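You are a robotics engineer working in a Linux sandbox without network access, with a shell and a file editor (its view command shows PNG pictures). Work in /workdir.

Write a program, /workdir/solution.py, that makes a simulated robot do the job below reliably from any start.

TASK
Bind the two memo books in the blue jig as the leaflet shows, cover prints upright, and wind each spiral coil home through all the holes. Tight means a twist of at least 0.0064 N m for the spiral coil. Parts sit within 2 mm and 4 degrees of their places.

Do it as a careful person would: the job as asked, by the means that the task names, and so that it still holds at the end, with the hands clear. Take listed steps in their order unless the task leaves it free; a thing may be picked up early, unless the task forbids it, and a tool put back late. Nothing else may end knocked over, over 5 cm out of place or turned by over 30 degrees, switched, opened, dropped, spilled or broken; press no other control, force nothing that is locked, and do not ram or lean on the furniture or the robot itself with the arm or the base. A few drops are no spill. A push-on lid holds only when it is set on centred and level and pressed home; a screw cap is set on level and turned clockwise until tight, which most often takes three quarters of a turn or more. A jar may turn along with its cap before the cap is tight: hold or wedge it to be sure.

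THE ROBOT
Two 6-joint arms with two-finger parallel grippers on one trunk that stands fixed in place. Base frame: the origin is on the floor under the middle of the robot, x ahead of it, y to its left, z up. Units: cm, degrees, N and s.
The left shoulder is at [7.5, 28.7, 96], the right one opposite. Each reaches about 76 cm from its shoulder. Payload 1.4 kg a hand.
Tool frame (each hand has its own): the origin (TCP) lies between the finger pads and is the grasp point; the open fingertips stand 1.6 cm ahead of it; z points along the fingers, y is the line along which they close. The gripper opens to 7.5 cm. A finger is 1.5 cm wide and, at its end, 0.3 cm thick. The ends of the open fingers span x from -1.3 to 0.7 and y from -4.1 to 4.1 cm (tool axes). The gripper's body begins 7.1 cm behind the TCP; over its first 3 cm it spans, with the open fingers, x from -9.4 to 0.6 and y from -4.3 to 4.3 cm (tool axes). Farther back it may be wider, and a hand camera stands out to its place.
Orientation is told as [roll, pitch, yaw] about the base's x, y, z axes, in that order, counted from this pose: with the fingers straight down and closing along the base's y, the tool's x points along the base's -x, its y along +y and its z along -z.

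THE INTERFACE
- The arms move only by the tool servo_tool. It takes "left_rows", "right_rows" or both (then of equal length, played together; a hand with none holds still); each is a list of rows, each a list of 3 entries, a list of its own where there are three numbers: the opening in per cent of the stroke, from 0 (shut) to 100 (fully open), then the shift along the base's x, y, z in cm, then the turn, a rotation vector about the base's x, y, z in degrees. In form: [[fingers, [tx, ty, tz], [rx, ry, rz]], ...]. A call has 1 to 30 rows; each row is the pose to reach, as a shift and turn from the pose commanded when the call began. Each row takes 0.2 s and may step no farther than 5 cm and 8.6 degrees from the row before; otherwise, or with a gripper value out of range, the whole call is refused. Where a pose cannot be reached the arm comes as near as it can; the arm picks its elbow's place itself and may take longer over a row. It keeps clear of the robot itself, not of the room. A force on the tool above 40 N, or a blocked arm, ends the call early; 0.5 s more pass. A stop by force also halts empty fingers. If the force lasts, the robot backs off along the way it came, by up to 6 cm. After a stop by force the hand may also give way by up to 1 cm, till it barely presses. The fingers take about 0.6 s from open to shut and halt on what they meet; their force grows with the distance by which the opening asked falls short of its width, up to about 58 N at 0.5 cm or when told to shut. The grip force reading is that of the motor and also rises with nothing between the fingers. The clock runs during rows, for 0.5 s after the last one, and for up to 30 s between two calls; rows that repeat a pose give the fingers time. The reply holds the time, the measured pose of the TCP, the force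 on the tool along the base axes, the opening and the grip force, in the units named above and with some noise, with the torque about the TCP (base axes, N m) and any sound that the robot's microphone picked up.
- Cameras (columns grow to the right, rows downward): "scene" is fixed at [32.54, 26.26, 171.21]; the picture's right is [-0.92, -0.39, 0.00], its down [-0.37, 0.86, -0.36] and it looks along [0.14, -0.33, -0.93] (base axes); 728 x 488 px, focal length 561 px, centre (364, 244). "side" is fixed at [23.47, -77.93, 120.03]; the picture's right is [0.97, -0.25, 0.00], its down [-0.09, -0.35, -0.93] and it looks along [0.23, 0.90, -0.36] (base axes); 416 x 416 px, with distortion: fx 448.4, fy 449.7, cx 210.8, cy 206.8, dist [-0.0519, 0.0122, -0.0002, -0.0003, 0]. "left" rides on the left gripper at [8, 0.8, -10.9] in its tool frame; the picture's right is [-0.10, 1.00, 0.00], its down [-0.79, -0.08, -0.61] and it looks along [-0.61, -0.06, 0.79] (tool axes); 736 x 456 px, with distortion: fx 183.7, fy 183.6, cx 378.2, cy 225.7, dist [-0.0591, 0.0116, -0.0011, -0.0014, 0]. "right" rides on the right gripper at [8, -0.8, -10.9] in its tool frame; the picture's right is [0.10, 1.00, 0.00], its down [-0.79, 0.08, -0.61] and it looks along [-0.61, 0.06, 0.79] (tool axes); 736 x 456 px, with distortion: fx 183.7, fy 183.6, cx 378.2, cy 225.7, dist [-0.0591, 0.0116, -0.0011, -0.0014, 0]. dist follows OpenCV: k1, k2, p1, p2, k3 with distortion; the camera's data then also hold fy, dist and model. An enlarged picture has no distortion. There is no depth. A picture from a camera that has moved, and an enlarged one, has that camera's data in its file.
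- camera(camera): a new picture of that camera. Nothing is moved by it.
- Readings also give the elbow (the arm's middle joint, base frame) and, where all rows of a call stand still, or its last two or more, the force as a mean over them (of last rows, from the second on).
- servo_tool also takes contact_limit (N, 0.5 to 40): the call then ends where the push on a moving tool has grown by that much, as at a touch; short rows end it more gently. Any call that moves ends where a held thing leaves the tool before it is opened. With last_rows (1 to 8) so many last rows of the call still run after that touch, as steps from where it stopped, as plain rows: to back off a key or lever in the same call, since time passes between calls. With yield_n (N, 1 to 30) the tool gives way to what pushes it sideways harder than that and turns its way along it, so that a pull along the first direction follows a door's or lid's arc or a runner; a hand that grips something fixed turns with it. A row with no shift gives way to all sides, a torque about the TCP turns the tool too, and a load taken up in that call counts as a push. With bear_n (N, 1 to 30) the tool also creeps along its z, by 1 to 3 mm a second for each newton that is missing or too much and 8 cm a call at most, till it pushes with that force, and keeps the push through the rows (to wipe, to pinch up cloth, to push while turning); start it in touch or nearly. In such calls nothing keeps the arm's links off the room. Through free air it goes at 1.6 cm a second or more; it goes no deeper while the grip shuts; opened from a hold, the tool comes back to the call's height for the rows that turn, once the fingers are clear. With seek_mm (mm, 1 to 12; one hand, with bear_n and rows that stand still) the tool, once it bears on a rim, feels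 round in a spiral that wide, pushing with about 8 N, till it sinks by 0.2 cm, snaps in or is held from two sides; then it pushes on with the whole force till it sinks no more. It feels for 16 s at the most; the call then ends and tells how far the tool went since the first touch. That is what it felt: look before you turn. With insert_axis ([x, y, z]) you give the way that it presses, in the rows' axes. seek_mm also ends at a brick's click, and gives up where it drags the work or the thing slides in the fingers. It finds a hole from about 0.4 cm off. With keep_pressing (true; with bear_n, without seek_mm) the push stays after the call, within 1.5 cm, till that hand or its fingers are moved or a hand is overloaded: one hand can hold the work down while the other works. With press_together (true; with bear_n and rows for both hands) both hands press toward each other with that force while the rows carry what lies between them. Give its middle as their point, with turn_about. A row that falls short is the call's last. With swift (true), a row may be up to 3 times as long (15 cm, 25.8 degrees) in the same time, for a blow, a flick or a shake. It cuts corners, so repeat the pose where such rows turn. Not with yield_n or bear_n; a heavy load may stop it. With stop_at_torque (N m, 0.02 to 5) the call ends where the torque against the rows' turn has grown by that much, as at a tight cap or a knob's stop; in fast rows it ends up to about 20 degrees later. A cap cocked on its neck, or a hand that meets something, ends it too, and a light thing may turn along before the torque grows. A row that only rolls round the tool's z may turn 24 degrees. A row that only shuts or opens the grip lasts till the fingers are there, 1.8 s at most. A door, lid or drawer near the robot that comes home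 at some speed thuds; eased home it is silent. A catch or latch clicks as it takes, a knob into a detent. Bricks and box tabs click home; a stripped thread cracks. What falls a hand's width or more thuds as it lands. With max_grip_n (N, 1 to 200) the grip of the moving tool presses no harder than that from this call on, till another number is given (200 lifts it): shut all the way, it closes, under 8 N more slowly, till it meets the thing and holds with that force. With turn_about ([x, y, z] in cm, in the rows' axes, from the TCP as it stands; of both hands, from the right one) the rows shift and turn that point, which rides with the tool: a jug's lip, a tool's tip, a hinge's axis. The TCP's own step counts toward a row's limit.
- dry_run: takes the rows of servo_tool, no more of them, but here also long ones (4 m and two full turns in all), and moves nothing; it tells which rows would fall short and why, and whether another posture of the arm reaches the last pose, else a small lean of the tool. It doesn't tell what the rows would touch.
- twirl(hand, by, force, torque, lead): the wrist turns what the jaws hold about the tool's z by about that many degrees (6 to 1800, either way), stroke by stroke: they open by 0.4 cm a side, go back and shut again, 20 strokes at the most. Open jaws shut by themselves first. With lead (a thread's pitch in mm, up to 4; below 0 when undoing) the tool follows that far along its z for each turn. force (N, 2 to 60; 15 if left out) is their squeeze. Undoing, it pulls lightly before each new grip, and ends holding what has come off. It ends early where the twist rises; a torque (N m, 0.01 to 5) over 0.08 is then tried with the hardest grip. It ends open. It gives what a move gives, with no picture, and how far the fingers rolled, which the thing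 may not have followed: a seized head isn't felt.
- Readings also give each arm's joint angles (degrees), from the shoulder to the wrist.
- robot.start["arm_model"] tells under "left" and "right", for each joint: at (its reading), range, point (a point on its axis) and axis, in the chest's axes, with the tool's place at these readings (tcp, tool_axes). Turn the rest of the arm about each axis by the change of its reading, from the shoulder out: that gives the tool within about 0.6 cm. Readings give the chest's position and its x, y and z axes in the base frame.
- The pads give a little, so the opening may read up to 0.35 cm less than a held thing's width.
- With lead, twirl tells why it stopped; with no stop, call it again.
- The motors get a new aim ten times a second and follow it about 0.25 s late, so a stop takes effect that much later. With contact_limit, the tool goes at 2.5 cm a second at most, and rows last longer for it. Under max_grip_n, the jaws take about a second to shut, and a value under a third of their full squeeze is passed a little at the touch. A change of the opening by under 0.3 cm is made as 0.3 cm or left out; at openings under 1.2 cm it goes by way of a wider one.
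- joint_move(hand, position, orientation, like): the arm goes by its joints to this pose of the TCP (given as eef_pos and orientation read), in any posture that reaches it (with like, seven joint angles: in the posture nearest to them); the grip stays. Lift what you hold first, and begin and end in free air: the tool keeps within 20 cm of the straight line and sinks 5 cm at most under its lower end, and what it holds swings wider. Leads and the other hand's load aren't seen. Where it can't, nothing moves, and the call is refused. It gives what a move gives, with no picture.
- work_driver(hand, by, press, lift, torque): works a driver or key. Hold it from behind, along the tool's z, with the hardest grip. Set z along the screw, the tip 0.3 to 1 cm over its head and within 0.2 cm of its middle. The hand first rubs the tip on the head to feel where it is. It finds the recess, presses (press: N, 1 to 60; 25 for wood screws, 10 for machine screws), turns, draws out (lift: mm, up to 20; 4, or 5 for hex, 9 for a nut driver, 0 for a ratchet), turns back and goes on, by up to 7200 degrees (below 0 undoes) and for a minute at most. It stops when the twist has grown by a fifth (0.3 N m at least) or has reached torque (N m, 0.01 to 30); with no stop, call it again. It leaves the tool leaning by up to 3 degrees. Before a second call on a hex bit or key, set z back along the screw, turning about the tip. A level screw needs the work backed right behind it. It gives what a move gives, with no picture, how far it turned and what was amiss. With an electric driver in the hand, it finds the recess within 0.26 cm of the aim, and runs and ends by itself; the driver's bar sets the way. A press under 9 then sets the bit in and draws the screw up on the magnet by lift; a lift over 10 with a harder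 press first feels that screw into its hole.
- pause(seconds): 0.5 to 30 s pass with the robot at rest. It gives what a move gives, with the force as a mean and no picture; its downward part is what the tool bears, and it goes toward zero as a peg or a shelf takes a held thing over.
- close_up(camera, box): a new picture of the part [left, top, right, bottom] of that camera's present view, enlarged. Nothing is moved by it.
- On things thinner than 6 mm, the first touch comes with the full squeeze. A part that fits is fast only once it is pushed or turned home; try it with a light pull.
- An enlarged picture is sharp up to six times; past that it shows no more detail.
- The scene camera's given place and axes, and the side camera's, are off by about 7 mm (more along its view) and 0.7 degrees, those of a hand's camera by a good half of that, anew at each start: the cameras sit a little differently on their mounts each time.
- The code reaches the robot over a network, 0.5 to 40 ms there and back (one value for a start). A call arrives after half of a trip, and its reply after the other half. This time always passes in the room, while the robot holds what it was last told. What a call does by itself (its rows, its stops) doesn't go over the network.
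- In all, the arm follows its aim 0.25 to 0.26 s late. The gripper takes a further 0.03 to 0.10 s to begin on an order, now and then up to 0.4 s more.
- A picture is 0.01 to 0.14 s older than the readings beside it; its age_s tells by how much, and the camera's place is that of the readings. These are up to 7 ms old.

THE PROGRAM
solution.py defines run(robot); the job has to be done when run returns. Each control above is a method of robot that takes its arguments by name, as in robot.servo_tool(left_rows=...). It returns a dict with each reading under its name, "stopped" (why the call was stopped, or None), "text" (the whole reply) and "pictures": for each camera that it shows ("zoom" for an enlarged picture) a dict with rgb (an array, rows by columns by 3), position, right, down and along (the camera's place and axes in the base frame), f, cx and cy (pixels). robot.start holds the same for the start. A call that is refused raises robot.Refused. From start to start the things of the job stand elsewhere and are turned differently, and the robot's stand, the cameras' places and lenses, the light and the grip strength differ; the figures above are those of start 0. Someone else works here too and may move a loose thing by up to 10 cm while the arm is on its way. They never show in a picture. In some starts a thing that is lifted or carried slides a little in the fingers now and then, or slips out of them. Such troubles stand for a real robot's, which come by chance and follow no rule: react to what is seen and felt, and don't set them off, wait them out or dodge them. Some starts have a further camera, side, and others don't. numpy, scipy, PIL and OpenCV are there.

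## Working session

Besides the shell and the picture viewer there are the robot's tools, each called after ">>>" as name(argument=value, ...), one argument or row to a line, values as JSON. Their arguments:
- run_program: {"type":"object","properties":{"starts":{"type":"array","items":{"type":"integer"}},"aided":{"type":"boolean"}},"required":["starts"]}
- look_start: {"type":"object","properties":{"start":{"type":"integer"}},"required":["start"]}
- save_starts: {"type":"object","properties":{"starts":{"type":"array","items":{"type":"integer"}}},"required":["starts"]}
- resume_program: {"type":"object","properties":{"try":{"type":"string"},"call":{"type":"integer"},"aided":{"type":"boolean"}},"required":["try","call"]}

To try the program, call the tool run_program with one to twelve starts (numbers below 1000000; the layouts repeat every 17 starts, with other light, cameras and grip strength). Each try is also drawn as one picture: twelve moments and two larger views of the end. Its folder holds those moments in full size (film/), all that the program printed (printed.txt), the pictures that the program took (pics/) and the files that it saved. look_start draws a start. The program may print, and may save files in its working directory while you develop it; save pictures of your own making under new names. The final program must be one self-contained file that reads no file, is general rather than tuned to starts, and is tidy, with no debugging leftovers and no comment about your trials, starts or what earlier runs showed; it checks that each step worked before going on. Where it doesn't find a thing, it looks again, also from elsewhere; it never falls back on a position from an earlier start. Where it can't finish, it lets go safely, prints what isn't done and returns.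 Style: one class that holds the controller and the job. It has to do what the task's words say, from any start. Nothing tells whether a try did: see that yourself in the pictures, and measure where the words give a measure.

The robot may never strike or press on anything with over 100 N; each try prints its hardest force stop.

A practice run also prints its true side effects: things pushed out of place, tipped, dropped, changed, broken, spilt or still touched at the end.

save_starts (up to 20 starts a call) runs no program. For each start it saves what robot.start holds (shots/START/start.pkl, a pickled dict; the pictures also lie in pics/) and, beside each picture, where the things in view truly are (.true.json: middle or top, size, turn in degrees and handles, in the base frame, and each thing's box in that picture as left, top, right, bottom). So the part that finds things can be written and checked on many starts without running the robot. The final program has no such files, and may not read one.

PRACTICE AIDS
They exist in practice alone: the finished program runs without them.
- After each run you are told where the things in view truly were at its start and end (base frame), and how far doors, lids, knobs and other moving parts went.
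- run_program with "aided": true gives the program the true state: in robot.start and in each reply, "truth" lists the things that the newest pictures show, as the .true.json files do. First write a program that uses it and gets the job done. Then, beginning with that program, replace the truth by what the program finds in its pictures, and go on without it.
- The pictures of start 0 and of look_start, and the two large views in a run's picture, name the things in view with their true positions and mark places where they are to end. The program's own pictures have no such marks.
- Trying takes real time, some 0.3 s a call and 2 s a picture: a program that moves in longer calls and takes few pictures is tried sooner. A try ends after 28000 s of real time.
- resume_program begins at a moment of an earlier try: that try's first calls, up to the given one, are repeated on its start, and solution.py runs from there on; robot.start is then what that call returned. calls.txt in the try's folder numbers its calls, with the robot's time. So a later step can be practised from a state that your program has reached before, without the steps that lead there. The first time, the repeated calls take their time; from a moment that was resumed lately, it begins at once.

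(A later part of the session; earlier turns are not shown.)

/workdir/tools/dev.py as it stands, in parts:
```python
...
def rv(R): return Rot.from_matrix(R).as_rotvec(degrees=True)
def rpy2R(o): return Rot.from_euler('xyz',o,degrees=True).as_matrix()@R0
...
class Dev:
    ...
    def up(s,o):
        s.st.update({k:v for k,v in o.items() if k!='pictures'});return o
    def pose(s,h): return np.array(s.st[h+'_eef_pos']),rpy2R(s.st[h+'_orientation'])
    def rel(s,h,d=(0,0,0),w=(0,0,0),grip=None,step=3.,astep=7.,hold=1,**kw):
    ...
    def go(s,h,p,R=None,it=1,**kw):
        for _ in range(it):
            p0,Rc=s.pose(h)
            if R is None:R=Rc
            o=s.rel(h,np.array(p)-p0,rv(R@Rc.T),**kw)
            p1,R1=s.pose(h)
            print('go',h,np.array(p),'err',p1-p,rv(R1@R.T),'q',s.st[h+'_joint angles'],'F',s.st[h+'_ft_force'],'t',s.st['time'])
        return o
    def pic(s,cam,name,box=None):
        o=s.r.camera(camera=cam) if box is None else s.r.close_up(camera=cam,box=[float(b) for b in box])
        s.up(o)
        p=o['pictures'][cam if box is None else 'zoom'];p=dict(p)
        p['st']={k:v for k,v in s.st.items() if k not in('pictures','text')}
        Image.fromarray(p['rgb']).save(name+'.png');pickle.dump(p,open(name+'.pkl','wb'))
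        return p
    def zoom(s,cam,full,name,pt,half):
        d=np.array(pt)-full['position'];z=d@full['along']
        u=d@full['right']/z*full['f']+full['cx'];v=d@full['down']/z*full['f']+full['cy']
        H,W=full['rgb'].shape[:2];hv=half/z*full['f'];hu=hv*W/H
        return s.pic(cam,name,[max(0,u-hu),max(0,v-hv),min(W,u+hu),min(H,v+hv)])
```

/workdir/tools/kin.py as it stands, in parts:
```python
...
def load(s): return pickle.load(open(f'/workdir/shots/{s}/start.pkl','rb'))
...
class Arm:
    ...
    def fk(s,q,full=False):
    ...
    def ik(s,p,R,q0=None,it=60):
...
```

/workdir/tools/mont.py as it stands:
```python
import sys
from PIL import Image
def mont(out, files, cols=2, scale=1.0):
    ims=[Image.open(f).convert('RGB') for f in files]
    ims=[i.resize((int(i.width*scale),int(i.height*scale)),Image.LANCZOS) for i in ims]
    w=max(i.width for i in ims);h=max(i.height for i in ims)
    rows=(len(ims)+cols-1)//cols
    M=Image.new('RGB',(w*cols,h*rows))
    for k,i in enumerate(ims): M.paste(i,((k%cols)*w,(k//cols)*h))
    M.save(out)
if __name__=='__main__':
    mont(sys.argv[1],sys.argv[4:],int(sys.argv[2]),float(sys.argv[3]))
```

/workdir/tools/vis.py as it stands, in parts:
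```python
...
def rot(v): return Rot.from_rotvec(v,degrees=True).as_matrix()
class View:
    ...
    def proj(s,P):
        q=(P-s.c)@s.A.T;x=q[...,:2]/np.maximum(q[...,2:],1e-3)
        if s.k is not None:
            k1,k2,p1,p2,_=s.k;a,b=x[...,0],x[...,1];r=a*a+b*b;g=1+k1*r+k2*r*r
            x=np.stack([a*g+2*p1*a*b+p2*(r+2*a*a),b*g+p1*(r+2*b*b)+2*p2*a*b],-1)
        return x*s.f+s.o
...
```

```bash
cd /workdir; cat >> tools/vis.py <<'EOF'

class Shape:
    """union of convex parts"""
    def __init__(s,parts):
        s.parts=[np.array(p,float) for p in parts];s.planes=[];s.edges=[]
        for k,V in enumerate(s.parts):
            E=ConvexHull(V).equations;keep=[]
            for e in E:
                if not any(np.abs(e-q).max()<1e-5 for q in keep):keep.append(e)
            E=np.array(keep);s.planes.append(E);on=np.abs(V@E[:,:3].T+E[:,3])<1e-5
            for i in range(len(V)):
                for j in range(i):
                    f=np.flatnonzero(on[i]&on[j])
                    if len(f)==2:s.edges.append((k,i,j,E[f[0],:3],E[f[1],:3]))
    def blocks(s,eye,P,grow=-0.01):
        d=P-eye;out=np.zeros(len(P),bool)
        for E in s.planes:
            a=E[:,:3]@eye+E[:,3]-grow;b=d@E[:,:3].T
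            with np.errstate(divide='ignore',invalid='ignore'):t=-a/b
            t0=np.where(b<0,t,0).max(1);t1=np.where(b>0,t,1).min(1)
            out|=(np.maximum(t0,0)<np.minimum(t1,1))
        return out
    def inside(s,P,grow=0):
        return np.any([(P@E[:,:3].T+E[:,3]<grow).all(1) for E in s.planes],0)
    def sample(s,step):
        I=[];W=[];N1=[];N2=[];off=np.cumsum([0]+[len(p) for p in s.parts])
        for e,(k,i,j,n1,n2) in enumerate(s.edges):
            L=np.linalg.norm(s.parts[k][i]-s.parts[k][j]);n=max(1,int(round(L/step)))
            for w in (np.arange(n)+.5)/n:I.append((off[k]+i,off[k]+j,e));W.append(w);N1.append(n1);N2.append(n2)
        I=np.array(I);W=np.array(W)[:,None];N1=np.array(N1);N2=np.array(N2);V=np.vstack(s.parts)
        P=V[I[:,0]]*W+V[I[:,1]]*(1-W)
        # drop seams between coplanar parts
        def seam(a,b):
            t=b-a*(a*b).sum(1,keepdims=True);t/=np.linalg.norm(t,axis=1,keepdims=True)
            return s.inside(P+.03*t-.005*a)&~s.inside(P+.03*t+.01*a)
        ok=~(seam(N1,N2)|seam(N2,N1))
        return I[ok],W[ok],N1[ok],N2[ok]
def profile(view,uv,nrm,rng,half=2,sm=1.0):
    if view.g is None:view.g=cv2.GaussianBlur(np.log(view.rgb.astype('f4')+12),(0,0),.7)
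    o=np.arange(-rng-1,rng+2,dtype=float);tg=np.c_[-nrm[:,1],nrm[:,0]];acc=0
    for t in np.linspace(-half,half,5):
        q=(uv[:,None]+t*tg[:,None]+o[None,:,None]*nrm[:,None]).astype('f4')
        acc=acc+cv2.remap(view.g,q[...,0],q[...,1],cv2.INTER_LINEAR,borderMode=cv2.BORDER_REPLICATE)
    return acc/5
def find(view,uv,nrm,rng,half=2):
    a=profile(view,uv,nrm,rng,half);g=np.linalg.norm(a[:,2:]-a[:,:-2],axis=2)
    o=np.arange(-rng,rng+1)
    pk=np.zeros_like(g,bool);pk[:,1:-1]=(g[:,1:-1]>=g[:,2:])&(g[:,1:-1]>g[:,:-2])
    sc=np.where(pk,np.sqrt(g)*np.exp(-.5*(o/rng)**2*2),0);i=sc.argmax(1).clip(1,2*rng-1);r=np.arange(len(g))
    l,c,h=g[r,i-1],g[r,i],g[r,i+1]
    return o[i]+np.clip(.5*(l-h)/np.minimum(l-2*c+h,-1e-6),-.5,.5),np.where(sc.max(1)>0,c,0)
def visible(sh,I,W,N1,N2,V,eye):
    P=V[I[:,0]]*W+V[I[:,1]]*(1-W);d=eye-P
    return (((N1*d).sum(1)>0)|((N2*d).sum(1)>0))&~sh.blocks(eye,P)
def draw(view,P,col=(255,0,0),im=None,r=0):
    im=view.rgb.copy() if im is None else im
    for u,v in view.proj(P):
        if 0<=u<im.shape[1]-1 and 0<=v<im.shape[0]-1:cv2.circle(im,(int(round(u)),int(round(v))),r,col,-1)
    return im
EOF
cat > tools/jigfit1.py <<'EOF'
from vis import *
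import glob
P0={'t': 15, 'x0': -.45, 'z0': 1.5, 'y0': -14.25, 'pitch': 15.5, 'tw': 0.8, 'H': 5.0, 'ts': 0.8, 'Lw': 11.25, 'Lf': 13.97, 'ns': 1.25, 'nf': 1.9, 'hl': 1.28, 'hc': 0.74, 'tt': 0.23, 'hs': 3, 'hsc': 2.23, 'tts': 0.39, 'pw':4,'pl':15.86, 'pz': .8,'a0':.1,'a1':1.2,'Lt':12.85,'h1':1.5,'h2':2.5,'dt':.3,'sx':2.8,'sh':4.,'sy0':1.5,'sy1':9.}
def parts(p):
    g=type('o',(),p);t=np.radians(g.t);N=np.array([-np.cos(t),0,np.sin(t)]);U=np.array([np.sin(t),0,np.cos(t)]);Y=np.array([0,1.,0])
    out=[[(x,y,z) for x in(-g.pw,g.pw) for y in(-g.pl,g.pl) for z in(0,g.pz)]]
    for k in(0,1):
        O=np.array([g.x0,g.y0+k*g.pitch,g.z0]);f=lambda n,y,u:O+n*N+y*Y+u*U
        b=lambda n:(g.pz-g.z0-n*N[2])/U[2]
        out.append([f(n,y,u) for n in(-g.tw,0) for y in(-g.ts,g.Lw) for u in(0,g.H)])
        out.append([f(n,y,u) for n in(-g.tw,g.nf) for y in(-g.ts,g.Lf) for u in(0,b(n))])
        out.append([f(n,y,u) for y in(-g.ts,g.Lw) for n,u in[(g.ns,0),(g.nf,0),(g.nf,g.hl),(g.nf-g.tt,g.hl),(g.ns,g.hc)]])
        out.append([f(n,y,u) for n in(0,g.ns) for y,u in[(-g.ts,0),(0,0),(0,g.hsc),(-g.ts+g.tts,g.hs),(-g.ts,g.hs)]])
        out.append([f(n,g.Lt+y,u) for n in(g.a0,g.a1) for y in(0,.06) for u in(0,g.h1)])
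        out.append([f(n,g.Lt+y+dy,u) for n in(g.a0,g.a1) for y in(0,.06) for dy,u in((0,g.h1),(g.dt,g.h2))])
        out.append([q for y in(g.sy0,g.sy1) for q in(f(-g.tw,y,b(-g.tw)),f(-g.tw,y,g.sh),np.array([g.sx,O[1]+y,g.pz]))])
    return [np.array(o,float) for o in out]
def coarse(v,T):
    # align blue silhouette
    a=v.rgb.astype('f4');m=((a[...,2]>a[...,0]*1.25)&(a[...,1]>a[...,0]*1.12)).astype('f4')
    return m
if __name__=='__main__':
    files=sorted(glob.glob('/workdir/runs/004_start2/j*.pkl'));Vs=[View(f) for f in files]
    grp=[];cs=[]
    for v in Vs:
        for i,c in enumerate(cs):
            if np.linalg.norm(c-v.c)<.15:grp.append(i);break
        else:cs.append(v.c);grp.append(len(cs)-1)
    print(grp);grp=np.array(grp);G=len(cs);C=np.array([46.66,9.0,74])
    from scipy.optimize import minimize
    poses=np.zeros((G,6));p=dict(P0)
    def world(x,V):return V@rot(x[3:]).T+C+x[:3]
    pr=parts(p)
    for g in range(G):
        vs=[v for v,k in zip(Vs,grp) if k==g];ms=[cv2.resize(coarse(v,0),None,fx=.25,fy=.25,interpolation=cv2.INTER_AREA) for v in vs]
        dk=[cv2.resize(((v.rgb[...,0]>=v.rgb[...,2])&(v.rgb.max(2)<90)).astype('f4'),None,fx=.25,fy=.25,interpolation=cv2.INTER_AREA) for v in vs]
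        def cost(x):
            c=0
            for v,m,d in zip(vs,ms,dk):
                im=np.zeros(m.shape,'u1')
                for i,q in enumerate(pr[1:]):
                    if i%7 in(4,5):continue
                    cv2.fillConvexPoly(im,cv2.convexHull((((v.proj(world(x,q))+.5)/4-.5)*16).clip(-1e5,1e5).astype('i4')),255,cv2.LINE_AA,4)
                c+=(np.abs(im/255.-m)*(1-d)).sum()
            return c+(x**2*[1,1,1,.3,.3,.3]).sum()
        r=minimize(cost,np.zeros(6),method='Powell',options=dict(xtol=.02,ftol=1e-3));poses[g]=r.x;print(g,r.x,r.fun)
    keys=[k for k in P0 if k not in('pw',)]
    for it,rng in enumerate([8,6,5,4,4,3,3]):
        sh=Shape(parts(p));I,W,N1,N2=sh.sample(.25);V=np.vstack(sh.parts);obs=[]
        for v,g in zip(Vs,grp):
            x=poses[g];eye=(v.c-C-x[:3])@rot(x[3:]);ok=visible(sh,I,W,N1,N2,V,eye)
            i,w=I[ok],W[ok];P=V[i[:,0]]*w+V[i[:,1]]*(1-w);T=V[i[:,0]]-V[i[:,1]]
            uv=v.proj(world(x,P));t=v.proj(world(x,P+T*.01))-uv;t/=np.linalg.norm(t,axis=1,keepdims=True);n=np.c_[-t[:,1],t[:,0]]
            ok=(uv>8).all(1)&(uv<np.array(v.rgb.shape[1::-1])-8).all(1)&(P[:,2]>.05)
            i,w,uv,n=i[ok],w[ok],uv[ok],n[ok];o,st=find(v,uv,n,rng,3);ok=st>.04
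            obs.append((v,g,i[ok],w[ok],(uv+o[:,None]*n)[ok],n[ok]))
        def res(z):
            q=dict(p);q.update(zip(keys,z));V=np.vstack(parts(q));X=z[len(keys):].reshape(G,6);r=[]
            for v,g,i,w,uv,n in obs:
                r.append(((v.proj(world(X[g],V[i[:,0]]*w+V[i[:,1]]*(1-w)))-uv)*n).sum(1))
            return np.concatenate(r+[X.ravel()*.1,(z[:len(keys)]-[P0[k] for k in keys])*1])
        s=least_squares(res,np.r_[[p[k] for k in keys],poses.ravel()],loss='cauchy',f_scale=1.,max_nfev=8)
        p.update(zip(keys,s.x));poses=s.x[len(keys):].reshape(G,6);print(it,np.median(np.abs(s.fun)),len(s.fun))
    print({k:round(float(v),3) for k,v in p.items()});print(poses)
    sh=Shape(parts(p));I,W,N1,N2=sh.sample(.08);V=np.vstack(sh.parts);ims=[]
    for k in(2,5,9,16,21,22):
        v=Vs[k];x=poses[grp[k]];ok=visible(sh,I,W,N1,N2,V,(v.c-C-x[:3])@rot(x[3:]));P=(V[I[:,0]]*W+V[I[:,1]]*(1-W))[ok]
        im=draw(v,world(x,P),im=((v.rgb/255.)**.7*255).astype('u1'));M=np.zeros((488,736,3),'u1');M[:im.shape[0],:im.shape[1]]=im;ims.append(M)
    cv2.imwrite('/workdir/v/a.png',np.vstack([np.hstack(ims[i:i+2]) for i in(0,2,4)])[...,::-1])
EOF
cd tools; time python3 jigfit1.py
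```

```text
[0, 0, 0, 0, 1, 1, 1, 1, 2, 3, 3, 4, 5, 5, 6, 6, 7, 7, 7, 8, 8, 9, 9, 10, 11, 11]
0 [ 0.477 -0.968 -0.066  0.038 -1.982 -0.257] 880.0612752375574
1 [-0.611  1.166 -0.715  0.366  0.839  0.252] 1693.5476902382366
2 [ 1.438 -0.962  0.855 -2.887 -7.234 -2.089] 214.96640331267508
3 [ 0.932 -1.722 -4.85   8.614  2.152 -0.89 ] 1336.0975939300097
4 [ 1.073 -1.614 -1.849  1.38   0.994 -0.616] 861.6890897186838
5 [ 1.09  -1.703 -4.064  3.786  2.439 -1.067] 1105.4693235435636
6 [ 1.192 -1.68  -0.521 -1.855 -0.675 -0.989] 568.5708230991709
7 [ 0.978 -1.086  1.003 -3.03  -5.966 -1.881] 858.140970291333
8 [ 1.26  -0.761 -0.376 -1.544 -2.656 -1.067] 513.6712016469489
9 [-0.09   0.236 -0.279  0.42   0.232 -0.465] 373.6951924877529
10 [-0.174  0.018 -0.037 -0.014 -0.382 -0.257] 91.43354162672215
11 [ 0.091  0.382 -0.104 -0.008 -0.016  0.006] 320.46225687943485
0 0.9454268540489716 16367
1 0.49676137035851786 15643
2 0.3663734017925884 15328
3 0.29579571463336674 15352
4 0.2760932867135478 15496
5 0.2511812651666857 15168
6 0.2428519703443101 15249
{'t': 14.779, 'x0': -0.436, 'z0': 1.506, 'y0': -14.694, 'pitch': 15.871, 'tw': 0.847, 'H': 5.06, 'ts': 0.836, 'Lw': 11.505, 'Lf': 14.298, 'ns': 1.265, 'nf': 1.908, 'hl': 1.311, 'hc': 0.655, 'tt': 0.235, 'hs': 3.034, 'hsc': 2.323, 'tts': 0.421, 'pw': 4.0, 'pl': 16.186, 'pz': 0.675, 'a0': 0.1, 'a1': 1.122, 'Lt': 13.15, 'h1': 1.244, 'h2': 1.94, 'dt': 0.306, 'sx': 2.664, 'sh': 4.216, 'sy0': 1.809, 'sy1': 9.017}
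[[ 1.284 -0.877 -2.103 -0.681  0.034 -0.605]
 [-0.433  1.011 -0.224 -0.203  0.09   0.417]
 [ 1.296 -0.919  0.704 -1.781 -3.508 -1.494]
 [ 0.941 -2.488 -5.686  8.336  2.837 -0.734]
 [ 1.187 -1.822 -2.051  2.936  1.037 -0.299]
 [ 1.111 -1.799 -4.069  5.583  1.962 -0.802]
 [ 0.989 -1.399  0.236 -3.016 -2.734 -1.4  ]
 [ 0.963 -1.031  0.764 -2.51  -2.898 -1.648]
 [ 1.049 -0.654  0.187 -2.368 -2.89  -1.37 ]
 [-0.112  0.699 -0.819 -0.597  2.47  -0.827]
 [-0.128  0.726 -0.596 -0.085  2.304 -0.788]
 [ 0.179  0.729 -0.533 -0.934  1.754 -0.615]]
real	0m27.007s
user	0m36.580s
sys	0m0.373s
```

View /workdir/v/a.png

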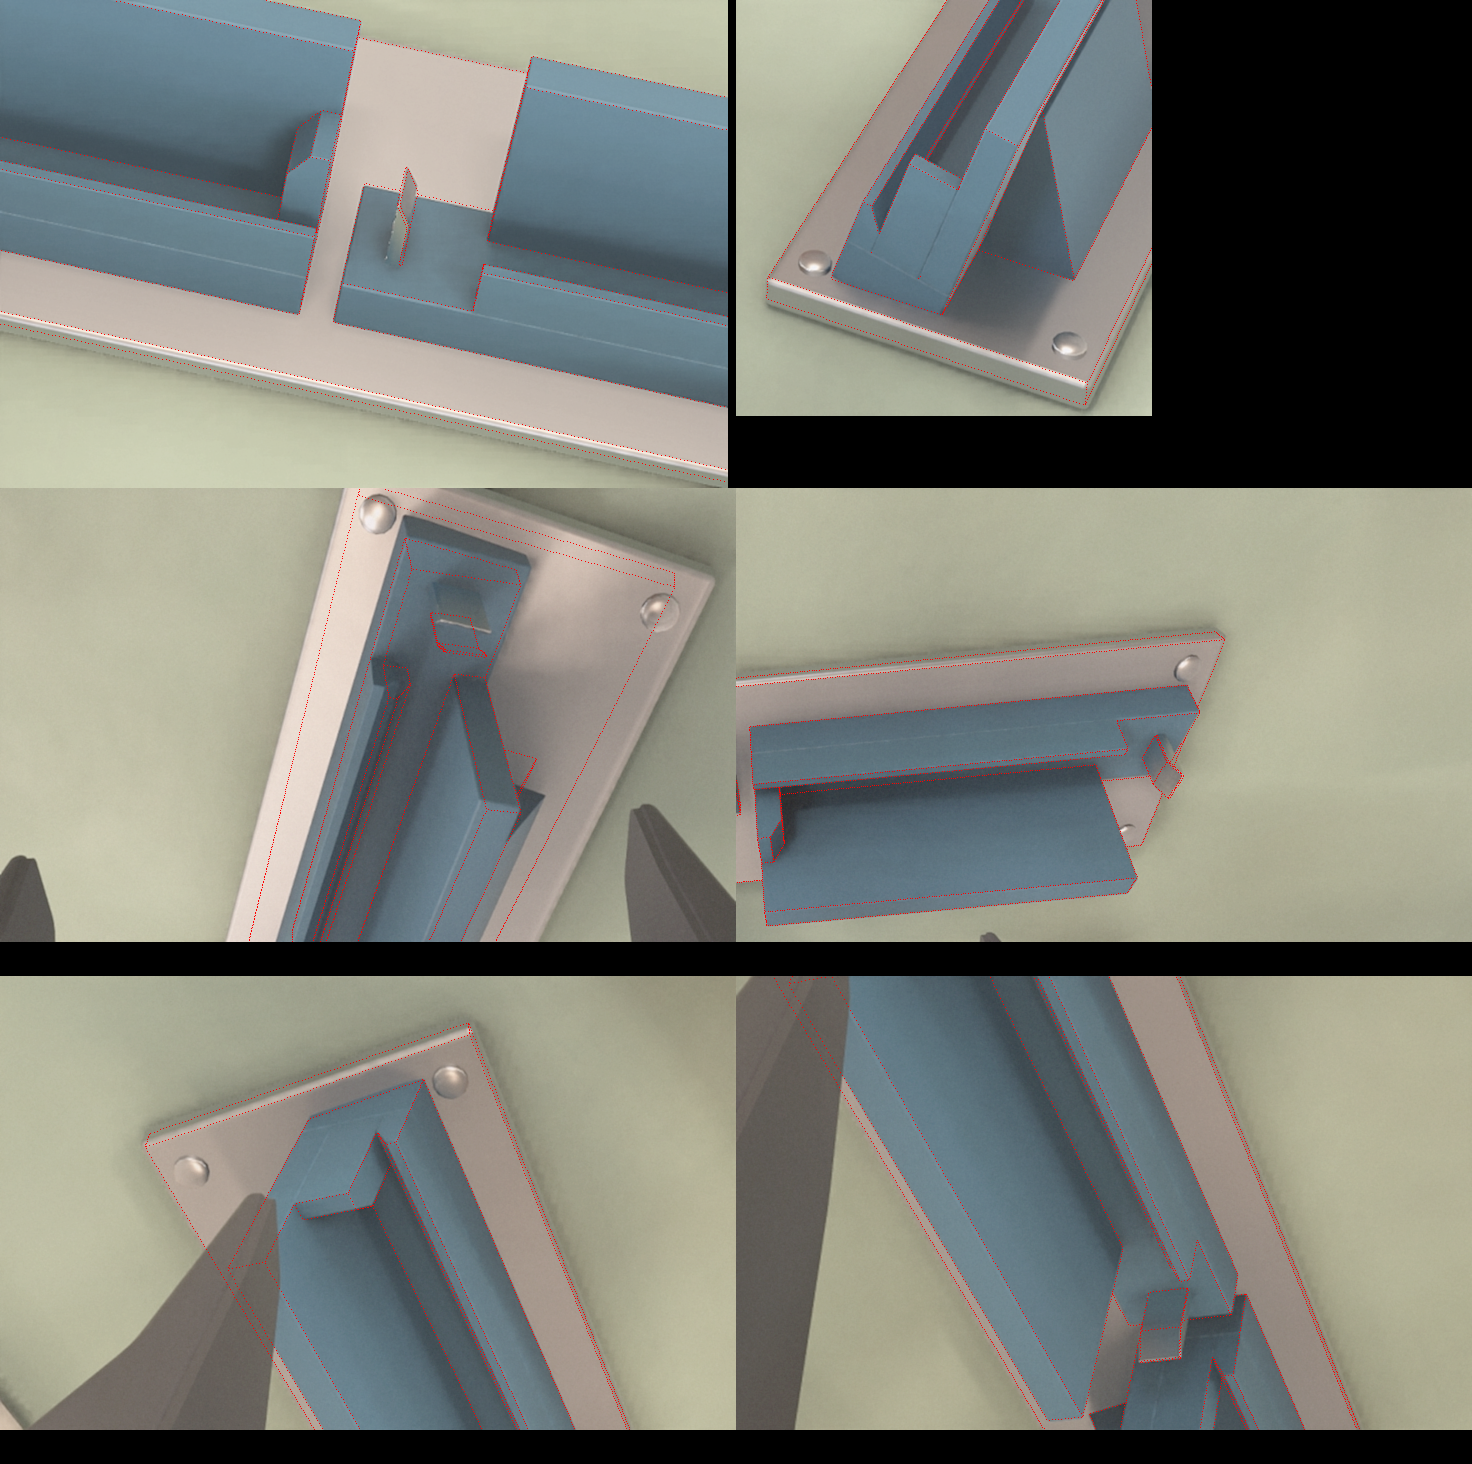

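```bash
cd /workdir/tools; python3 - <<'EOF'
s=open('jigfit1.py').read()
s=s.replace("r=minimize(cost,np.zeros(6),method='Powell',options=dict(xtol=.02,ftol=1e-3));poses[g]=r.x;print(g,r.x,r.fun)",
"""x0={0:[.9,-.9,-.2,-.6,0,-.6],1:[-.433,1.011,-0.224,-0.203,0.09,0.417],3:[1,-1.3,.4,-2.5,-2.9,-1.5],4:[1,-1.3,.4,-2.5,-2.9,-1.5],5:[1,-1.3,.4,-2.5,-2.9,-1.5],2:[1.296,-0.919,0.704,-1.781,-3.508,-1.494],6:[0.989,-1.399,0.236,-3.016,-2.734,-1.4],7:[0.963,-1.031,0.764,-2.51,-2.898,-1.648],8:[1.049,-0.654,0.187,-2.368,-2.89,-1.37],9:[-0.112,0.699,-0.819,-0.597,2.47,-0.827],10:[-0.128,0.726,-0.596,-0.085,2.304,-0.788],11:[0.179,0.729,-0.533,-0.934,1.754,-0.615]}[g]
        r=minimize(lambda t:cost(np.r_[t,x0[3:]]),x0[:3],method='Nelder-Mead',options=dict(initial_simplex=np.r_[[x0[:3]],np.array(x0[:3])+np.eye(3)*.3],xatol=.01,fatol=1));poses[g]=np.r_[r.x,x0[3:]];print(g,r.x,r.fun)""")
s=s.replace("if k not in('pw',)","if k not in('pitch','t')").replace("[8,6,5,4,4,3,3]","[10,8,8,6,6,5,4,4,3,3]")
s=s.replace("P0={'t': 15,","P0={'t': 15,").replace("def parts(p):","P0.update(x0=-.43,z0=1.48,y0=-14.35,Lw=11.24,Lf=13.97,pw=3.92,pl=15.8,pz=.68,h1=1.2,h2=1.9,sx=2.6,sh=4.1,sy0=1.8,sy1=8.8,a1=1.1,hc=.64)\ndef parts(p):")
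open('jigfit1.py','w').write(s)
EOF
python3 jigfit1.py | tail -16
```

```text
7 0.4090456351214887 14803
8 0.3463196351153476 14435
9 0.3245720479048753 14391
{'t': 15.0, 'x0': -0.38, 'z0': 1.462, 'y0': -14.327, 'pitch': 15.5, 'tw': 0.828, 'H': 4.975, 'ts': 0.823, 'Lw': 11.214, 'Lf': 13.96, 'ns': 1.235, 'nf': 1.884, 'hl': 1.275, 'hc': 0.38, 'tt': 0.246, 'hs': 2.954, 'hsc': 2.292, 'tts': 0.414, 'pw': 4.021, 'pl': 15.797, 'pz': 0.661, 'a0': 0.011, 'a1': 1.139, 'Lt': 12.843, 'h1': 1.146, 'h2': 1.86, 'dt': 0.313, 'sx': 2.604, 'sh': 4.109, 'sy0': 1.714, 'sy1': 8.756}
[[ 0.203 -0.882  0.282 -0.549 -0.703 -0.529]
 [ 0.007 -0.843  1.072 -0.323 -0.515  0.454]
 [ 0.918 -0.579  1.307 -1.842 -3.78  -1.481]
 [ 0.831 -2.181 -2.277 -2.611 -0.86  -1.441]
 [ 1.032 -3.022 -4.231 -2.575 -8.668 -1.696]
 [ 1.062 -1.584 -2.261 -2.796 -0.892 -1.346]
 [ 0.824 -1.315  0.548 -3.047 -2.532 -1.415]
 [ 0.661 -0.999  1.153 -2.518 -2.808 -1.651]
 [ 0.922 -0.62   0.427 -2.395 -2.682 -1.375]
 [-0.232  0.155 -0.522 -0.936  2.614 -0.91 ]
 [-0.225  0.199 -0.492 -0.839  2.5   -0.903]
 [ 0.096  0.256 -0.403 -1.664  2.016 -0.935]]
```

```bash
cd /workdir/tools; cat > reach.py <<'EOF'
from kin import *
np.set_printoptions(precision=0,suppress=True,linewidth=200)
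d=load(0);A={h:Arm(d,h) for h in('left','right')}
def sheetpose(h,J,k,tilt,phi,yg,lift=0):
    sg=1 if h=='left' else -1
    t=np.radians(tilt);N=np.array([-np.cos(t),0,np.sin(t)]);U=np.array([np.sin(t),0,np.cos(t)]);Y=np.array([0,1.,0])
    O=np.array([J[0]-.43,J[1]-14.35+15.5*k,75.55])
    p=O+Y*(6.35+sg*yg)+U*(7.3+lift)+N*.1
    f=np.radians(phi);z=-(np.cos(f)*U+np.sin(f)*sg*Y);x=np.cos(f)*sg*Y-np.sin(f)*U
    return p,np.c_[x,np.cross(z,x),z]
if __name__=='__main__':
  for name,J in(('s0',(60.7,-1)),('s4',(61.3,8.5)),('s13',(51.5,13.5)),('s9',(56.2,4.5)),('s2',(46,9))):
    for h,k in(('left',1),('right',0),('left',0)):
        print(name,h,k)
        for tilt in(10,5,0,-10,-20):
            row=[]
            for phi in(0,15,30,45,60,75):
                p,R=sheetpose(h,J,k,tilt,phi,2,1)
                q,e=A[h].ik(p,R,[25,50,50,60,90,-65],150)
                row.append(f'e{e:4.1f}   ' if e>.1 else f'{q[2]:3.0f}/{q[3]:3.0f} ')
            print(f'  tilt {tilt:3d}',*row)
EOF
python3 reach.py
```

```text
s0 left 1
  tilt  10 e 7.8    e 7.0    e 5.9    e 4.3    e 2.2    e 1.0   
  tilt   5 e 6.6    e 5.7    e 4.1    e 2.7    e 1.3     14/ 60 
  tilt   0 e 5.5    e 3.8    e 2.3    e 1.0     25/ 62   46/ 39 
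  tilt -10 e 2.0     17/ 73   47/ 52   58/ 42   65/ 32   69/ 17 
  tilt -20  48/ 53   66/ 38   76/ 27   82/ 19   85/ 11   85/ -1 
s0 right 0
  tilt  10 e 6.9    e 6.1    e 5.6    e 4.2    e 2.8    e 1.4   
  tilt   5 e 5.6    e 4.9    e 3.8    e 2.5    e 1.5    e 0.3   
  tilt   0 e 4.5    e 3.3    e 1.9    e 0.8     21/ 68   38/ 52 
  tilt -10 e 1.2     35/ 64   52/ 52   60/ 43   64/ 36   66/ 27 
  tilt -20  57/ 48   71/ 36   79/ 27   84/ 20   85/ 15   84/  8 
s0 left 0
  tilt  10 e14.4    e11.8    e 9.2    e 6.6    e 4.0    e 1.4   
  tilt   5 e12.7    e10.2    e 7.6    e 5.2    e 2.8    e 0.2   
  tilt   0 e11.1    e 8.5    e 6.0    e 3.7    e 1.4     38/ 10 
  tilt -10 e 8.0    e 5.3    e 2.8    e 0.4     46/ 23   60/ -7 
  tilt -20 e 5.0    e 2.1     34/ 43   58/ 21   69/  3   74/-20 
s4 left 1
  tilt  10 e 5.6    e 5.0    e 4.5    e 4.5    e 4.0    e 3.1   
  tilt   5 e 4.2    e 3.6    e 3.2    e 2.7    e 2.5    e 2.2   
  tilt   0 e 2.9    e 2.2    e 1.5    e 1.3    e 1.1    e 1.3   
  tilt -10  30/ 71   47/ 60   54/ 54   57/ 52   54/ 54   40/ 69 
  tilt -20  69/ 42   77/ 34   81/ 30   82/ 28   78/ 31   67/ 45 
s4 right 0
  tilt  10 e11.2    e 9.6    e 7.5    e 5.4    e 3.2    e 0.9   
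  tilt   5 e 9.9    e 7.8    e 5.8    e 3.8    e 1.7     27/ 33 
  tilt   0 e 8.2    e 6.0    e 4.0    e 2.2    e 0.3     47/ 20 
  tilt -10 e 4.8    e 2.5    e 0.3     45/ 43   58/ 25   68/  1 
  tilt -20 e 1.5     42/ 49   62/ 32   72/ 18   79/  5   82/-14 
s4 left 0
  tilt  10 e10.7    e 9.3    e 7.3    e 5.3    e 3.2    e 0.9   
  tilt   5 e 9.6    e 7.6    e 5.6    e 3.7    e 1.5     27/ 36 
  tilt   0 e 7.8    e 5.8    e 3.8    e 2.1    e 0.2     47/ 22 
  tilt -10 e 4.4    e 2.2    e 0.1     47/ 42   59/ 26   68/  3 
  tilt -20 e 1.1     46/ 47   64/ 31   74/ 18   79/  6   82/-13 
s13 left 1
  tilt  10 e 1.4     39/ 85   45/ 82   47/ 82   45/ 88  e 8.5   
  tilt   5  53/ 75   59/ 71   62/ 69   63/ 70   60/ 77  e 2.9   
  tilt   0  68/ 63   73/ 60   75/ 58   75/ 60   71/ 67  e 1.3   
  tilt -10  90/ 44   94/ 40   96/ 39   95/ 41   90/ 50  e 2.9   
  tilt -20 108/ 25  112/ 21  114/ 20  112/ 22  105/ 33  e 4.3   
s13 right 0
  tilt  10 e 6.4    e 5.2    e 2.7     14/ 70   58/ 32   78/ -6 
  tilt   5 e 5.3    e 3.6    e 1.0     48/ 49   69/ 23   84/-12 
  tilt   0 e 4.3    e 2.0     37/ 60   62/ 37   78/ 15   90/-17 
  tilt -10 e 1.6     45/ 57   68/ 36   83/ 18   93/ -1  100/-28 
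  tilt -20  44/ 58   71/ 35   87/ 18   98/  1  105/-16  109/-39 
s13 left 0
  tilt  10 e 4.5    e 3.2     21/ 83   50/ 63   64/ 48   78/ 25 
  tilt   5 e 3.8     22/ 84   51/ 64   65/ 51   75/ 38   86/ 16 
  tilt   0 e 0.5     51/ 65   66/ 52   77/ 40   85/ 28   93/  8 
  tilt -10  62/ 57   77/ 43   88/ 32   96/ 21  101/ 10  105/ -8 
  tilt -20  83/ 38   96/ 25  105/ 13  111/  3  115/ -8  116/-24 
s9 left 1
  tilt  10 e 4.3    e 3.3    e 2.2    e 1.0    e 0.2     23/ 81 
  tilt   5 e 3.2    e 2.4    e 0.3     34/ 74   44/ 67   48/ 64 
  tilt   0 e 2.1     30/ 77   47/ 66   56/ 58   60/ 54   61/ 52 
  tilt -10  57/ 58   69/ 48   77/ 41   81/ 36   83/ 32   81/ 31 
  tilt -20  82/ 37   91/ 27   97/ 20  100/ 15  100/ 12   96/ 12 
s9 right 0
  tilt  10 e 5.6    e 4.4    e 3.5    e 1.7     23/ 66   56/ 31 
  tilt   5 e 4.3    e 3.2    e 1.7     23/ 71   50/ 48   66/ 21 
  tilt   0 e 3.1    e 1.8     26/ 71   51/ 52   64/ 36   75/ 13 
  tilt -10 e 0.2     52/ 55   67/ 41   77/ 29   84/ 16   90/ -4 
  tilt -20  61/ 48   78/ 32   89/ 20   96/  9  100/ -2  101/-19 
s9 left 0
  tilt  10 e 8.7    e 7.4    e 5.0    e 2.7    e 0.2     57/ 12 
  tilt   5 e 7.6    e 5.7    e 3.3    e 1.1     43/ 41   66/  4 
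  tilt   0 e 6.4    e 4.0    e 1.7     35/ 53   58/ 29   74/ -3 
  tilt -10 e 3.2    e 0.5     51/ 46   68/ 28   79/ 10   87/-16 
  tilt -20  14/ 72   59/ 41   76/ 24   87/  9   94/ -7   97/-28 
s2 left 1
  tilt  10  62/ 75   69/ 69   75/ 65   79/ 62   81/ 63   78/ 73 
  tilt   5  74/ 66   80/ 59   86/ 55   89/ 53   90/ 54   85/ 66 
  tilt   0  84/ 57   90/ 50   95/ 46   98/ 44   98/ 46   92/ 59 
  tilt -10 102/ 40  108/ 33  112/ 29  114/ 27  113/ 29  105/ 45 
  tilt -20 117/ 23  124/ 16  128/ 11  129/  9  126/ 12  116/ 30 
s2 right 0
  tilt  10 e 4.7    e 0.5     54/ 62   72/ 43   87/ 22  101/-12 
  tilt   5 e 3.7     45/ 70   67/ 51   82/ 34   94/ 14  106/-18 
  tilt   0  30/ 81   60/ 58   78/ 42   91/ 26  102/  6  111/-24 
  tilt -10  63/ 58   81/ 40   95/ 25  106/  9  114/ -9  120/-35 
  tilt -20  81/ 41   97/ 24  110/  8  119/ -7  125/-24  128/-47 
s2 left 0
  tilt  10 e 5.5     31/ 81   58/ 61   74/ 45   88/ 25  101/ -7 
  tilt   5 e 1.3     53/ 67   71/ 51   84/ 35   96/ 17  107/-13 
  tilt   0  44/ 75   66/ 56   81/ 41   93/ 27  103/  9  112/-20 
  tilt -10  70/ 55   86/ 39   98/ 24  108/ 10  116/ -7  121/-32 
  tilt -20  87/ 39  102/ 22  113/  8  121/ -7  127/-22  130/-45 
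```

```bash
cd /workdir; cat > solution.py <<'EOF'
import sys; sys.path.insert(0,'/workdir/tools')
from dev import *
def run(robot):
    d=Dev(robot)
    d.go('right',[30,-45,105],rpy2R([0,0,0]),it=1)
    P=np.array([36,0,96.])
    d.go('left',P,rpy2R([0,0,0]),it=2,hold=3)
    f=d.pic('side','f')
    d.zoom('side',f,'g0',P+[0,0,7],13)
    d.zoom('side',f,'g1',P+[0,0,2.5],6)
    d.go('left',P,rpy2R([0,0,-90]),it=2,hold=3)
    d.zoom('side',f,'g2',P+[0,0,7],13)
    d.zoom('side',f,'g3',P+[0,0,2.5],6)
    d.rel('left',grip=0,hold=6)
    d.zoom('side',f,'g4',P+[0,0,2.5],6)
    d.pic('left','h0',[300,150,456,290])
    d.go('left',P,rpy2R([0,0,0]),it=2,hold=3)
    d.zoom('side',f,'g5',P+[0,0,2.5],6)
    for g in (10,25,50,100):
        d.rel('left',grip=g,hold=6)
        print(g,d.st['left_opening'],d.st['left_gripper_force'])
        d.pic('left',f'h{g}',[300,150,456,290])
EOF
```

```text
(no output)
```

>>> run_program(
  starts=[13],
)

```text
start 13: the program ran to its end; ended at 22 s after 24 calls; force stops 0; side effects: none; picture: runs/005_start13/film.png
truly, at the start (base frame, cm): back board middle [48.3, 37.4, 78.4], turned -104.0 degrees; squared block middle [44.8, 38.3, 78.4], turned -104.0 degrees; ruled block middle [41.3, 39.2, 78.4], turned -104.0 degrees; front cover middle [37.8, 40.1, 78.4], turned -104.0 degrees; back board middle [44.2, -0.1, 78.4], turned -88.0 degrees; squared block middle [40.6, -0.3, 78.4], turned -88.0 degrees; ruled block middle [37.0, -0.4, 78.4], turned -88.0 degrees; front cover middle [33.4, -0.5, 78.4], turned -88.0 degrees; spiral coil middle [39.4, 21.9, 80.1], turned -105.0 degrees; spiral coil middle [37.4, 14.2, 80.1], turned -105.0 degrees; sheet rack middle [43.1, 38.7, 75.3], turned -104.0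 degrees; peg board middle [38.4, 18.1, 76.1], turned -105.0 degrees; type galley middle [41.5, -60.5, 74.4], turned -90.0 degrees; parts bin middle [12.0, 69.0, 109.3], turned 0.0 degrees; sheet rack middle [38.8, -0.4, 75.3], turned -88.0 degrees
truly, at the end (base frame, cm): back board middle [48.3, 37.4, 78.4], turned -104.0 degrees; squared block middle [44.8, 38.3, 78.4], turned -104.0 degrees; ruled block middle [41.3, 39.2, 78.4], turned -104.0 degrees; front cover middle [37.8, 40.1, 78.4], turned -104.0 degrees; back board middle [44.2, -0.1, 78.4], turned -88.0 degrees; squared block middle [40.6, -0.3, 78.4], turned -88.0 degrees; ruled block middle [37.0, -0.4, 78.4], turned -88.0 degrees; front cover middle [33.4, -0.5, 78.4], turned -88.0 degrees; spiral coil middle [39.4, 21.9, 80.1], turned -105.0 degrees; spiral coil middle [37.4, 14.2, 80.1], turned -105.0 degrees; sheet rack middle [38.8, -0.4, 75.3], turned -88.0 degrees; peg board middle [38.4, 18.1, 76.1], turned -105.0 degrees; type galley middle [41.5, -60.5, 74.4], turned -90.0 degrees; leaflet middle [70.2, 14.9, 87.3], turned -97.0 degrees; sheet rack middle [43.1, 38.7, 75.3], turned -104.0 degrees
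go right [ 30 -45 105] err [ 0.37  2.16 -2.03] [-1.21 -0.79 -1.21] q [-23.8, 9.4, 0.0, 82.8, 86.5, 90.8, -22.5] F [-4.0, 2.4, -2.8] t 1.2
go left [36.  0. 96.] err [0.12 0.41 0.26] [-1.31 -0.79 -0.81] q [40.5, 43.7, 0.0, 48.1, 86.8, 89.5, 39.7] F [-5.4, 5.9, -2.2] t 4.5
go left [36.  0. 96.] err [-0.18  0.53  0.31] [-0.8 -0.2 -0.3] q [40.6, 43.6, 0.0, 48.1, 87.5, 89.5, 40.3] F [-2.9, 4.0, -0.9] t 5.2
go left [36.  0. 96.] err [-0.49  0.62  0.11] [-0.67  0.28 81.4 ] q [41.4, 44.1, 0.0, 47.8, 87.6, 89.6, 32.8] F [-5.9, 6.3, -3.9] t 6.5
go left [36.  0. 96.] err [-0.51  0.62  0.04] [-1.32 -0.09 64.59] q [43.0, 45.0, 0.0, 46.2, 87.6, 89.7, 17.5] F [-3.4, 2.5, -0.7] t 7.7
go left [36.  0. 96.] err [-0.46  0.02 -0.2 ] [ -0.56  -0.55 -11.9 ] q [42.3, 45.6, 0.0, 45.9, 87.7, 89.8, 30.4] F [-5.3, 4.4, -2.7] t 11.7
go left [36.  0. 96.] err [ 0.18 -0.11 -0.24] [-0.6 -0.4  0.6] q [41.0, 45.5, 0.0, 46.1, 87.7, 89.8, 41.6] F [1.6, -2.3, 2.2] t 13.3
10 0.81 0.0
25 1.89 0.1
50 3.69 0.1
100 7.5 0.1
```

```bash
cd /workdir/runs/005_start13; python3 ../../tools/mont.py ../../v/a.png 3 1.2 g0.png g1.png g2.png g3.png g4.png g5.png; python3 ../../tools/mont.py ../../v/b.png 2 0.8 h0.png h10.png h25.png h100.png
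```

```text
(no output)
```

View /workdir/v/a.png

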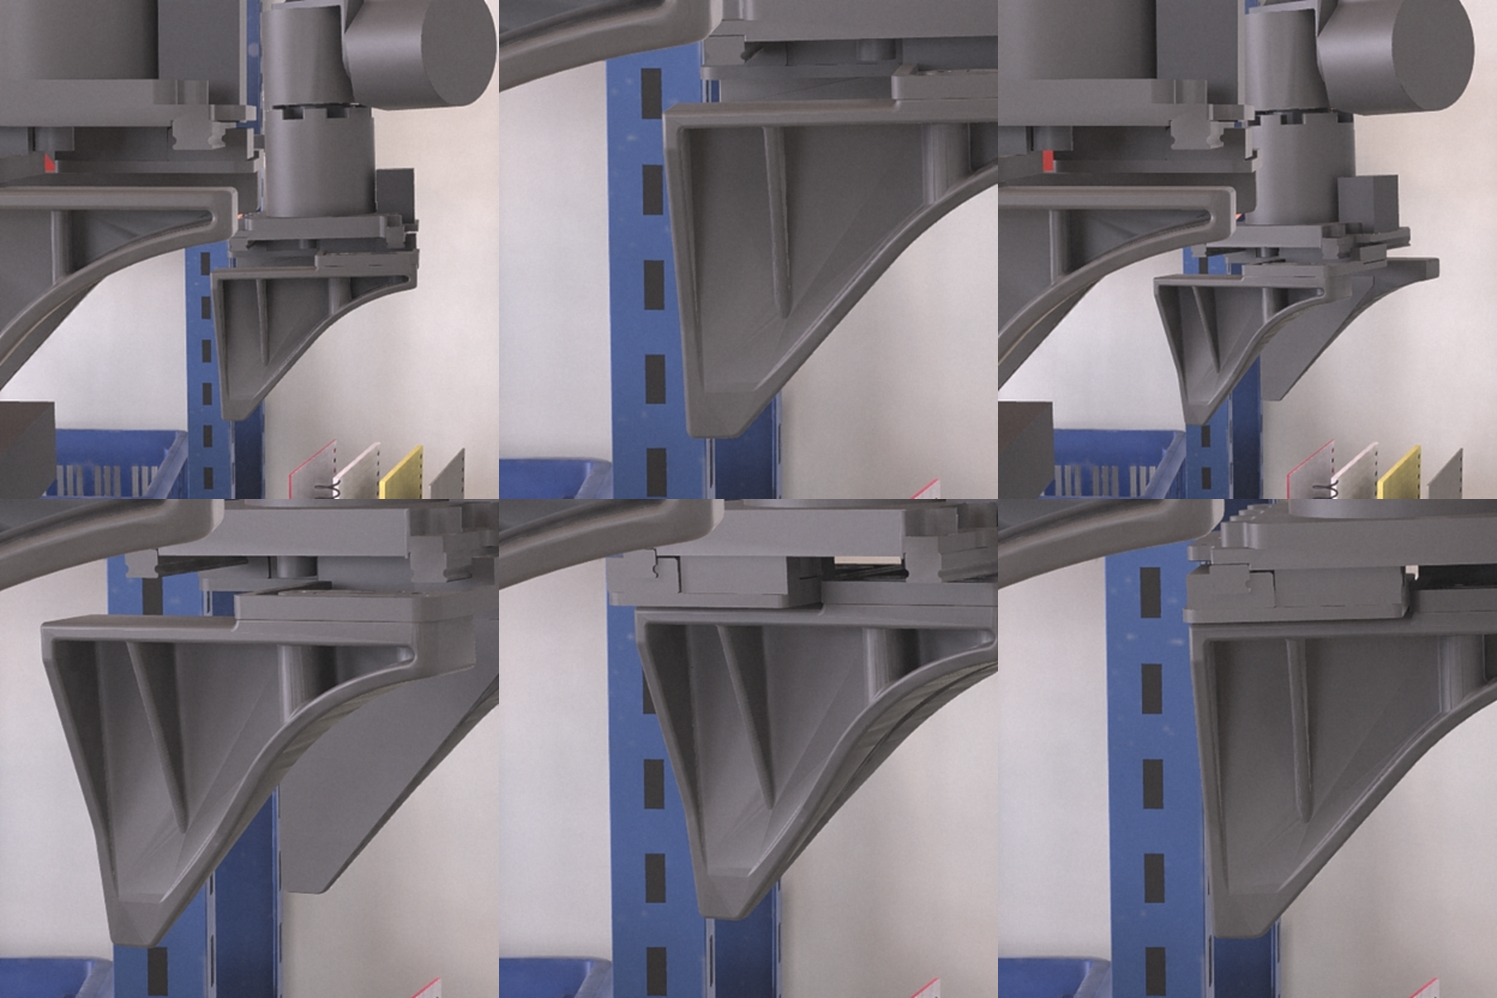

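View /workdir/v/b.png

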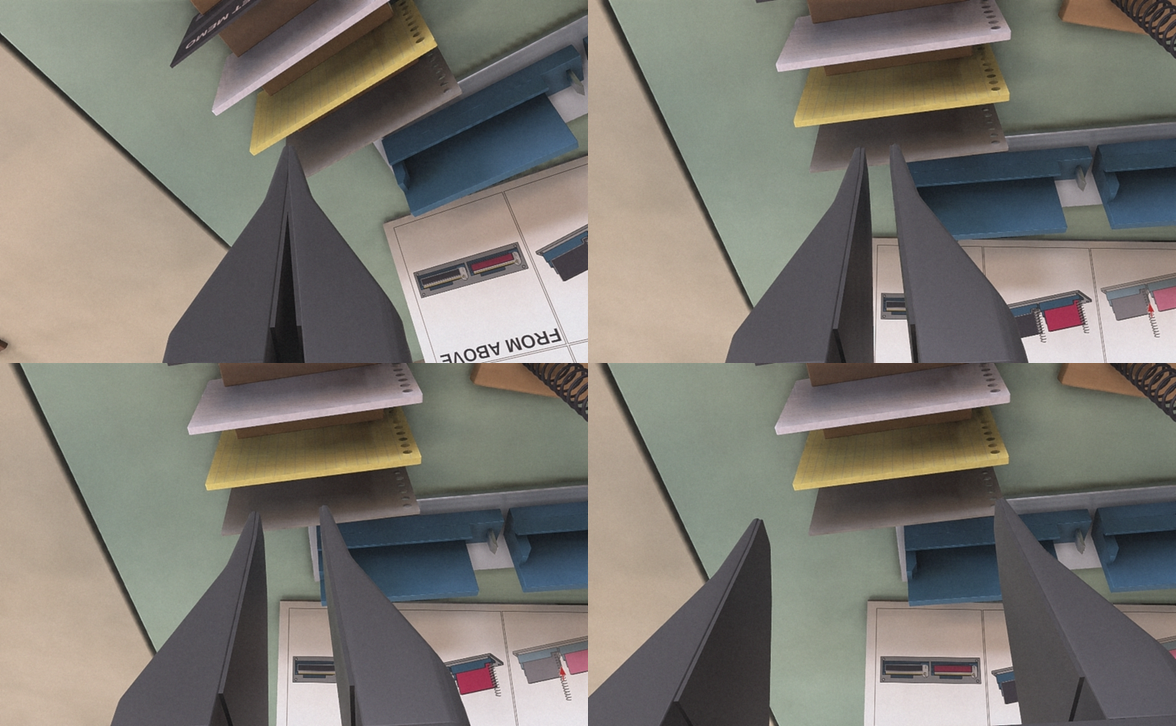

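```bash
cd /workdir; cat >> tools/dev.py <<'EOF'

sys.path.insert(0,'/workdir/tools')
from kin import Arm
class Dev2(Dev):
    """tracks the commanded joints; moves in joint space"""
    def __init__(s,robot,model=None):
        super().__init__(robot);s.A={h:Arm(model or robot.start,h) for h in('left','right')}
        s.qc={h:s.q(h) for h in s.A};s.log=[]
    def q(s,h):
        q0=np.array(s.st[h+'_joint angles'])[[0,1,3,4,5,6]]
        return s.A[h].ik(*s.pose(h),q0)[0]
    def path(s,h,qs,grip=None,hold=1,**kw):
        if grip is not None:s.grip[h]=grip
        A=s.A[h];qs=list(qs)
        while qs:
            part,qs=qs[:30-hold],qs[30-hold:]
            p0,R0_=A.fk(s.qc[h]);rows=[]
            for q in part:
                p,R=A.fk(q);rows.append([s.grip[h],list(p-p0),list(rv(R@R0_.T))])
            rows+=[rows[-1]]*hold
            o=s.up(s.r.servo_tool(**{h+'_rows':rows},**kw));s.qc[h]=np.array(part[-1])
            s.log.append((h,s.st['time'],s.qc[h].copy(),s.q(h),s.st[h+'_ft_force'],s.st[h+'_wrist_torque'],o['stopped']))
            if o['stopped']:print('STOP',o['stopped']);break
        return o
    def joint(s,h,q,step=3.,astep=6.,**kw):
        A=s.A[h];p0,Ra=A.fk(s.qc[h]);p1,Rb=A.fk(q)
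        n=int(max(1,np.ceil(np.linalg.norm(p1-p0)*1.2/step),np.ceil(np.linalg.norm(rv(Rb@Ra.T))*1.1/astep),np.ceil(np.abs(q-s.qc[h]).max()/astep)))
        return s.path(h,[s.qc[h]+(q-s.qc[h])*(i+1)/n for i in range(n)],**kw)
    def to(s,h,p,R,**kw):
        q,e=s.A[h].ik(np.array(p,float),R,s.qc[h],150)
        if e>.05:print('UNREACHABLE',h,p,e,q)
        return s.joint(h,q,**kw)
EOF
cat > solution.py <<'EOF'
import sys; sys.path.insert(0,'/workdir/tools')
from dev import *
def run(robot):
    d=Dev2(robot);h='left'
    d.to('right',[30,-35,100],rpy2R([0,0,0]))
    d.to(h,[46,16,92],rot([0,-35,0])@rpy2R([0,0,0]))
    def show(tag):
        l=d.log[-1];print(tag,'t',l[1],'dq',l[3]-q0,'lag',l[2]-l[3],'F',l[4],l[5])
    q0=d.qc[h].copy();print(q0);show('arr')
    for i in range(3):
        d.joint(h,q0,hold=4);show('wait')
    for s in [3,3.3,3.6,4,3.7,3.4,3,2.5,2,1.5,1,0,-3,-2.5,-2,-1.5,-1,-.5,0,.2,.4,.6]:
        d.joint(h,q0+s,hold=1);show(s)
    d.joint(h,q0+.6,hold=10);show('wait')
    d.joint(h,q0+8,hold=1,astep=8);show('fast+8')
    d.joint(h,q0+8,hold=3);show('wait')
    d.joint(h,q0,hold=1,astep=1);show('slow0')
    d.joint(h,q0,hold=3);show('wait')
    print(d.st['text'])
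    print(np.array(d.st['left_joint angles'])[[0,1,3,4,5,6]]-d.q(h))
EOF
```

```text
(no output)
```

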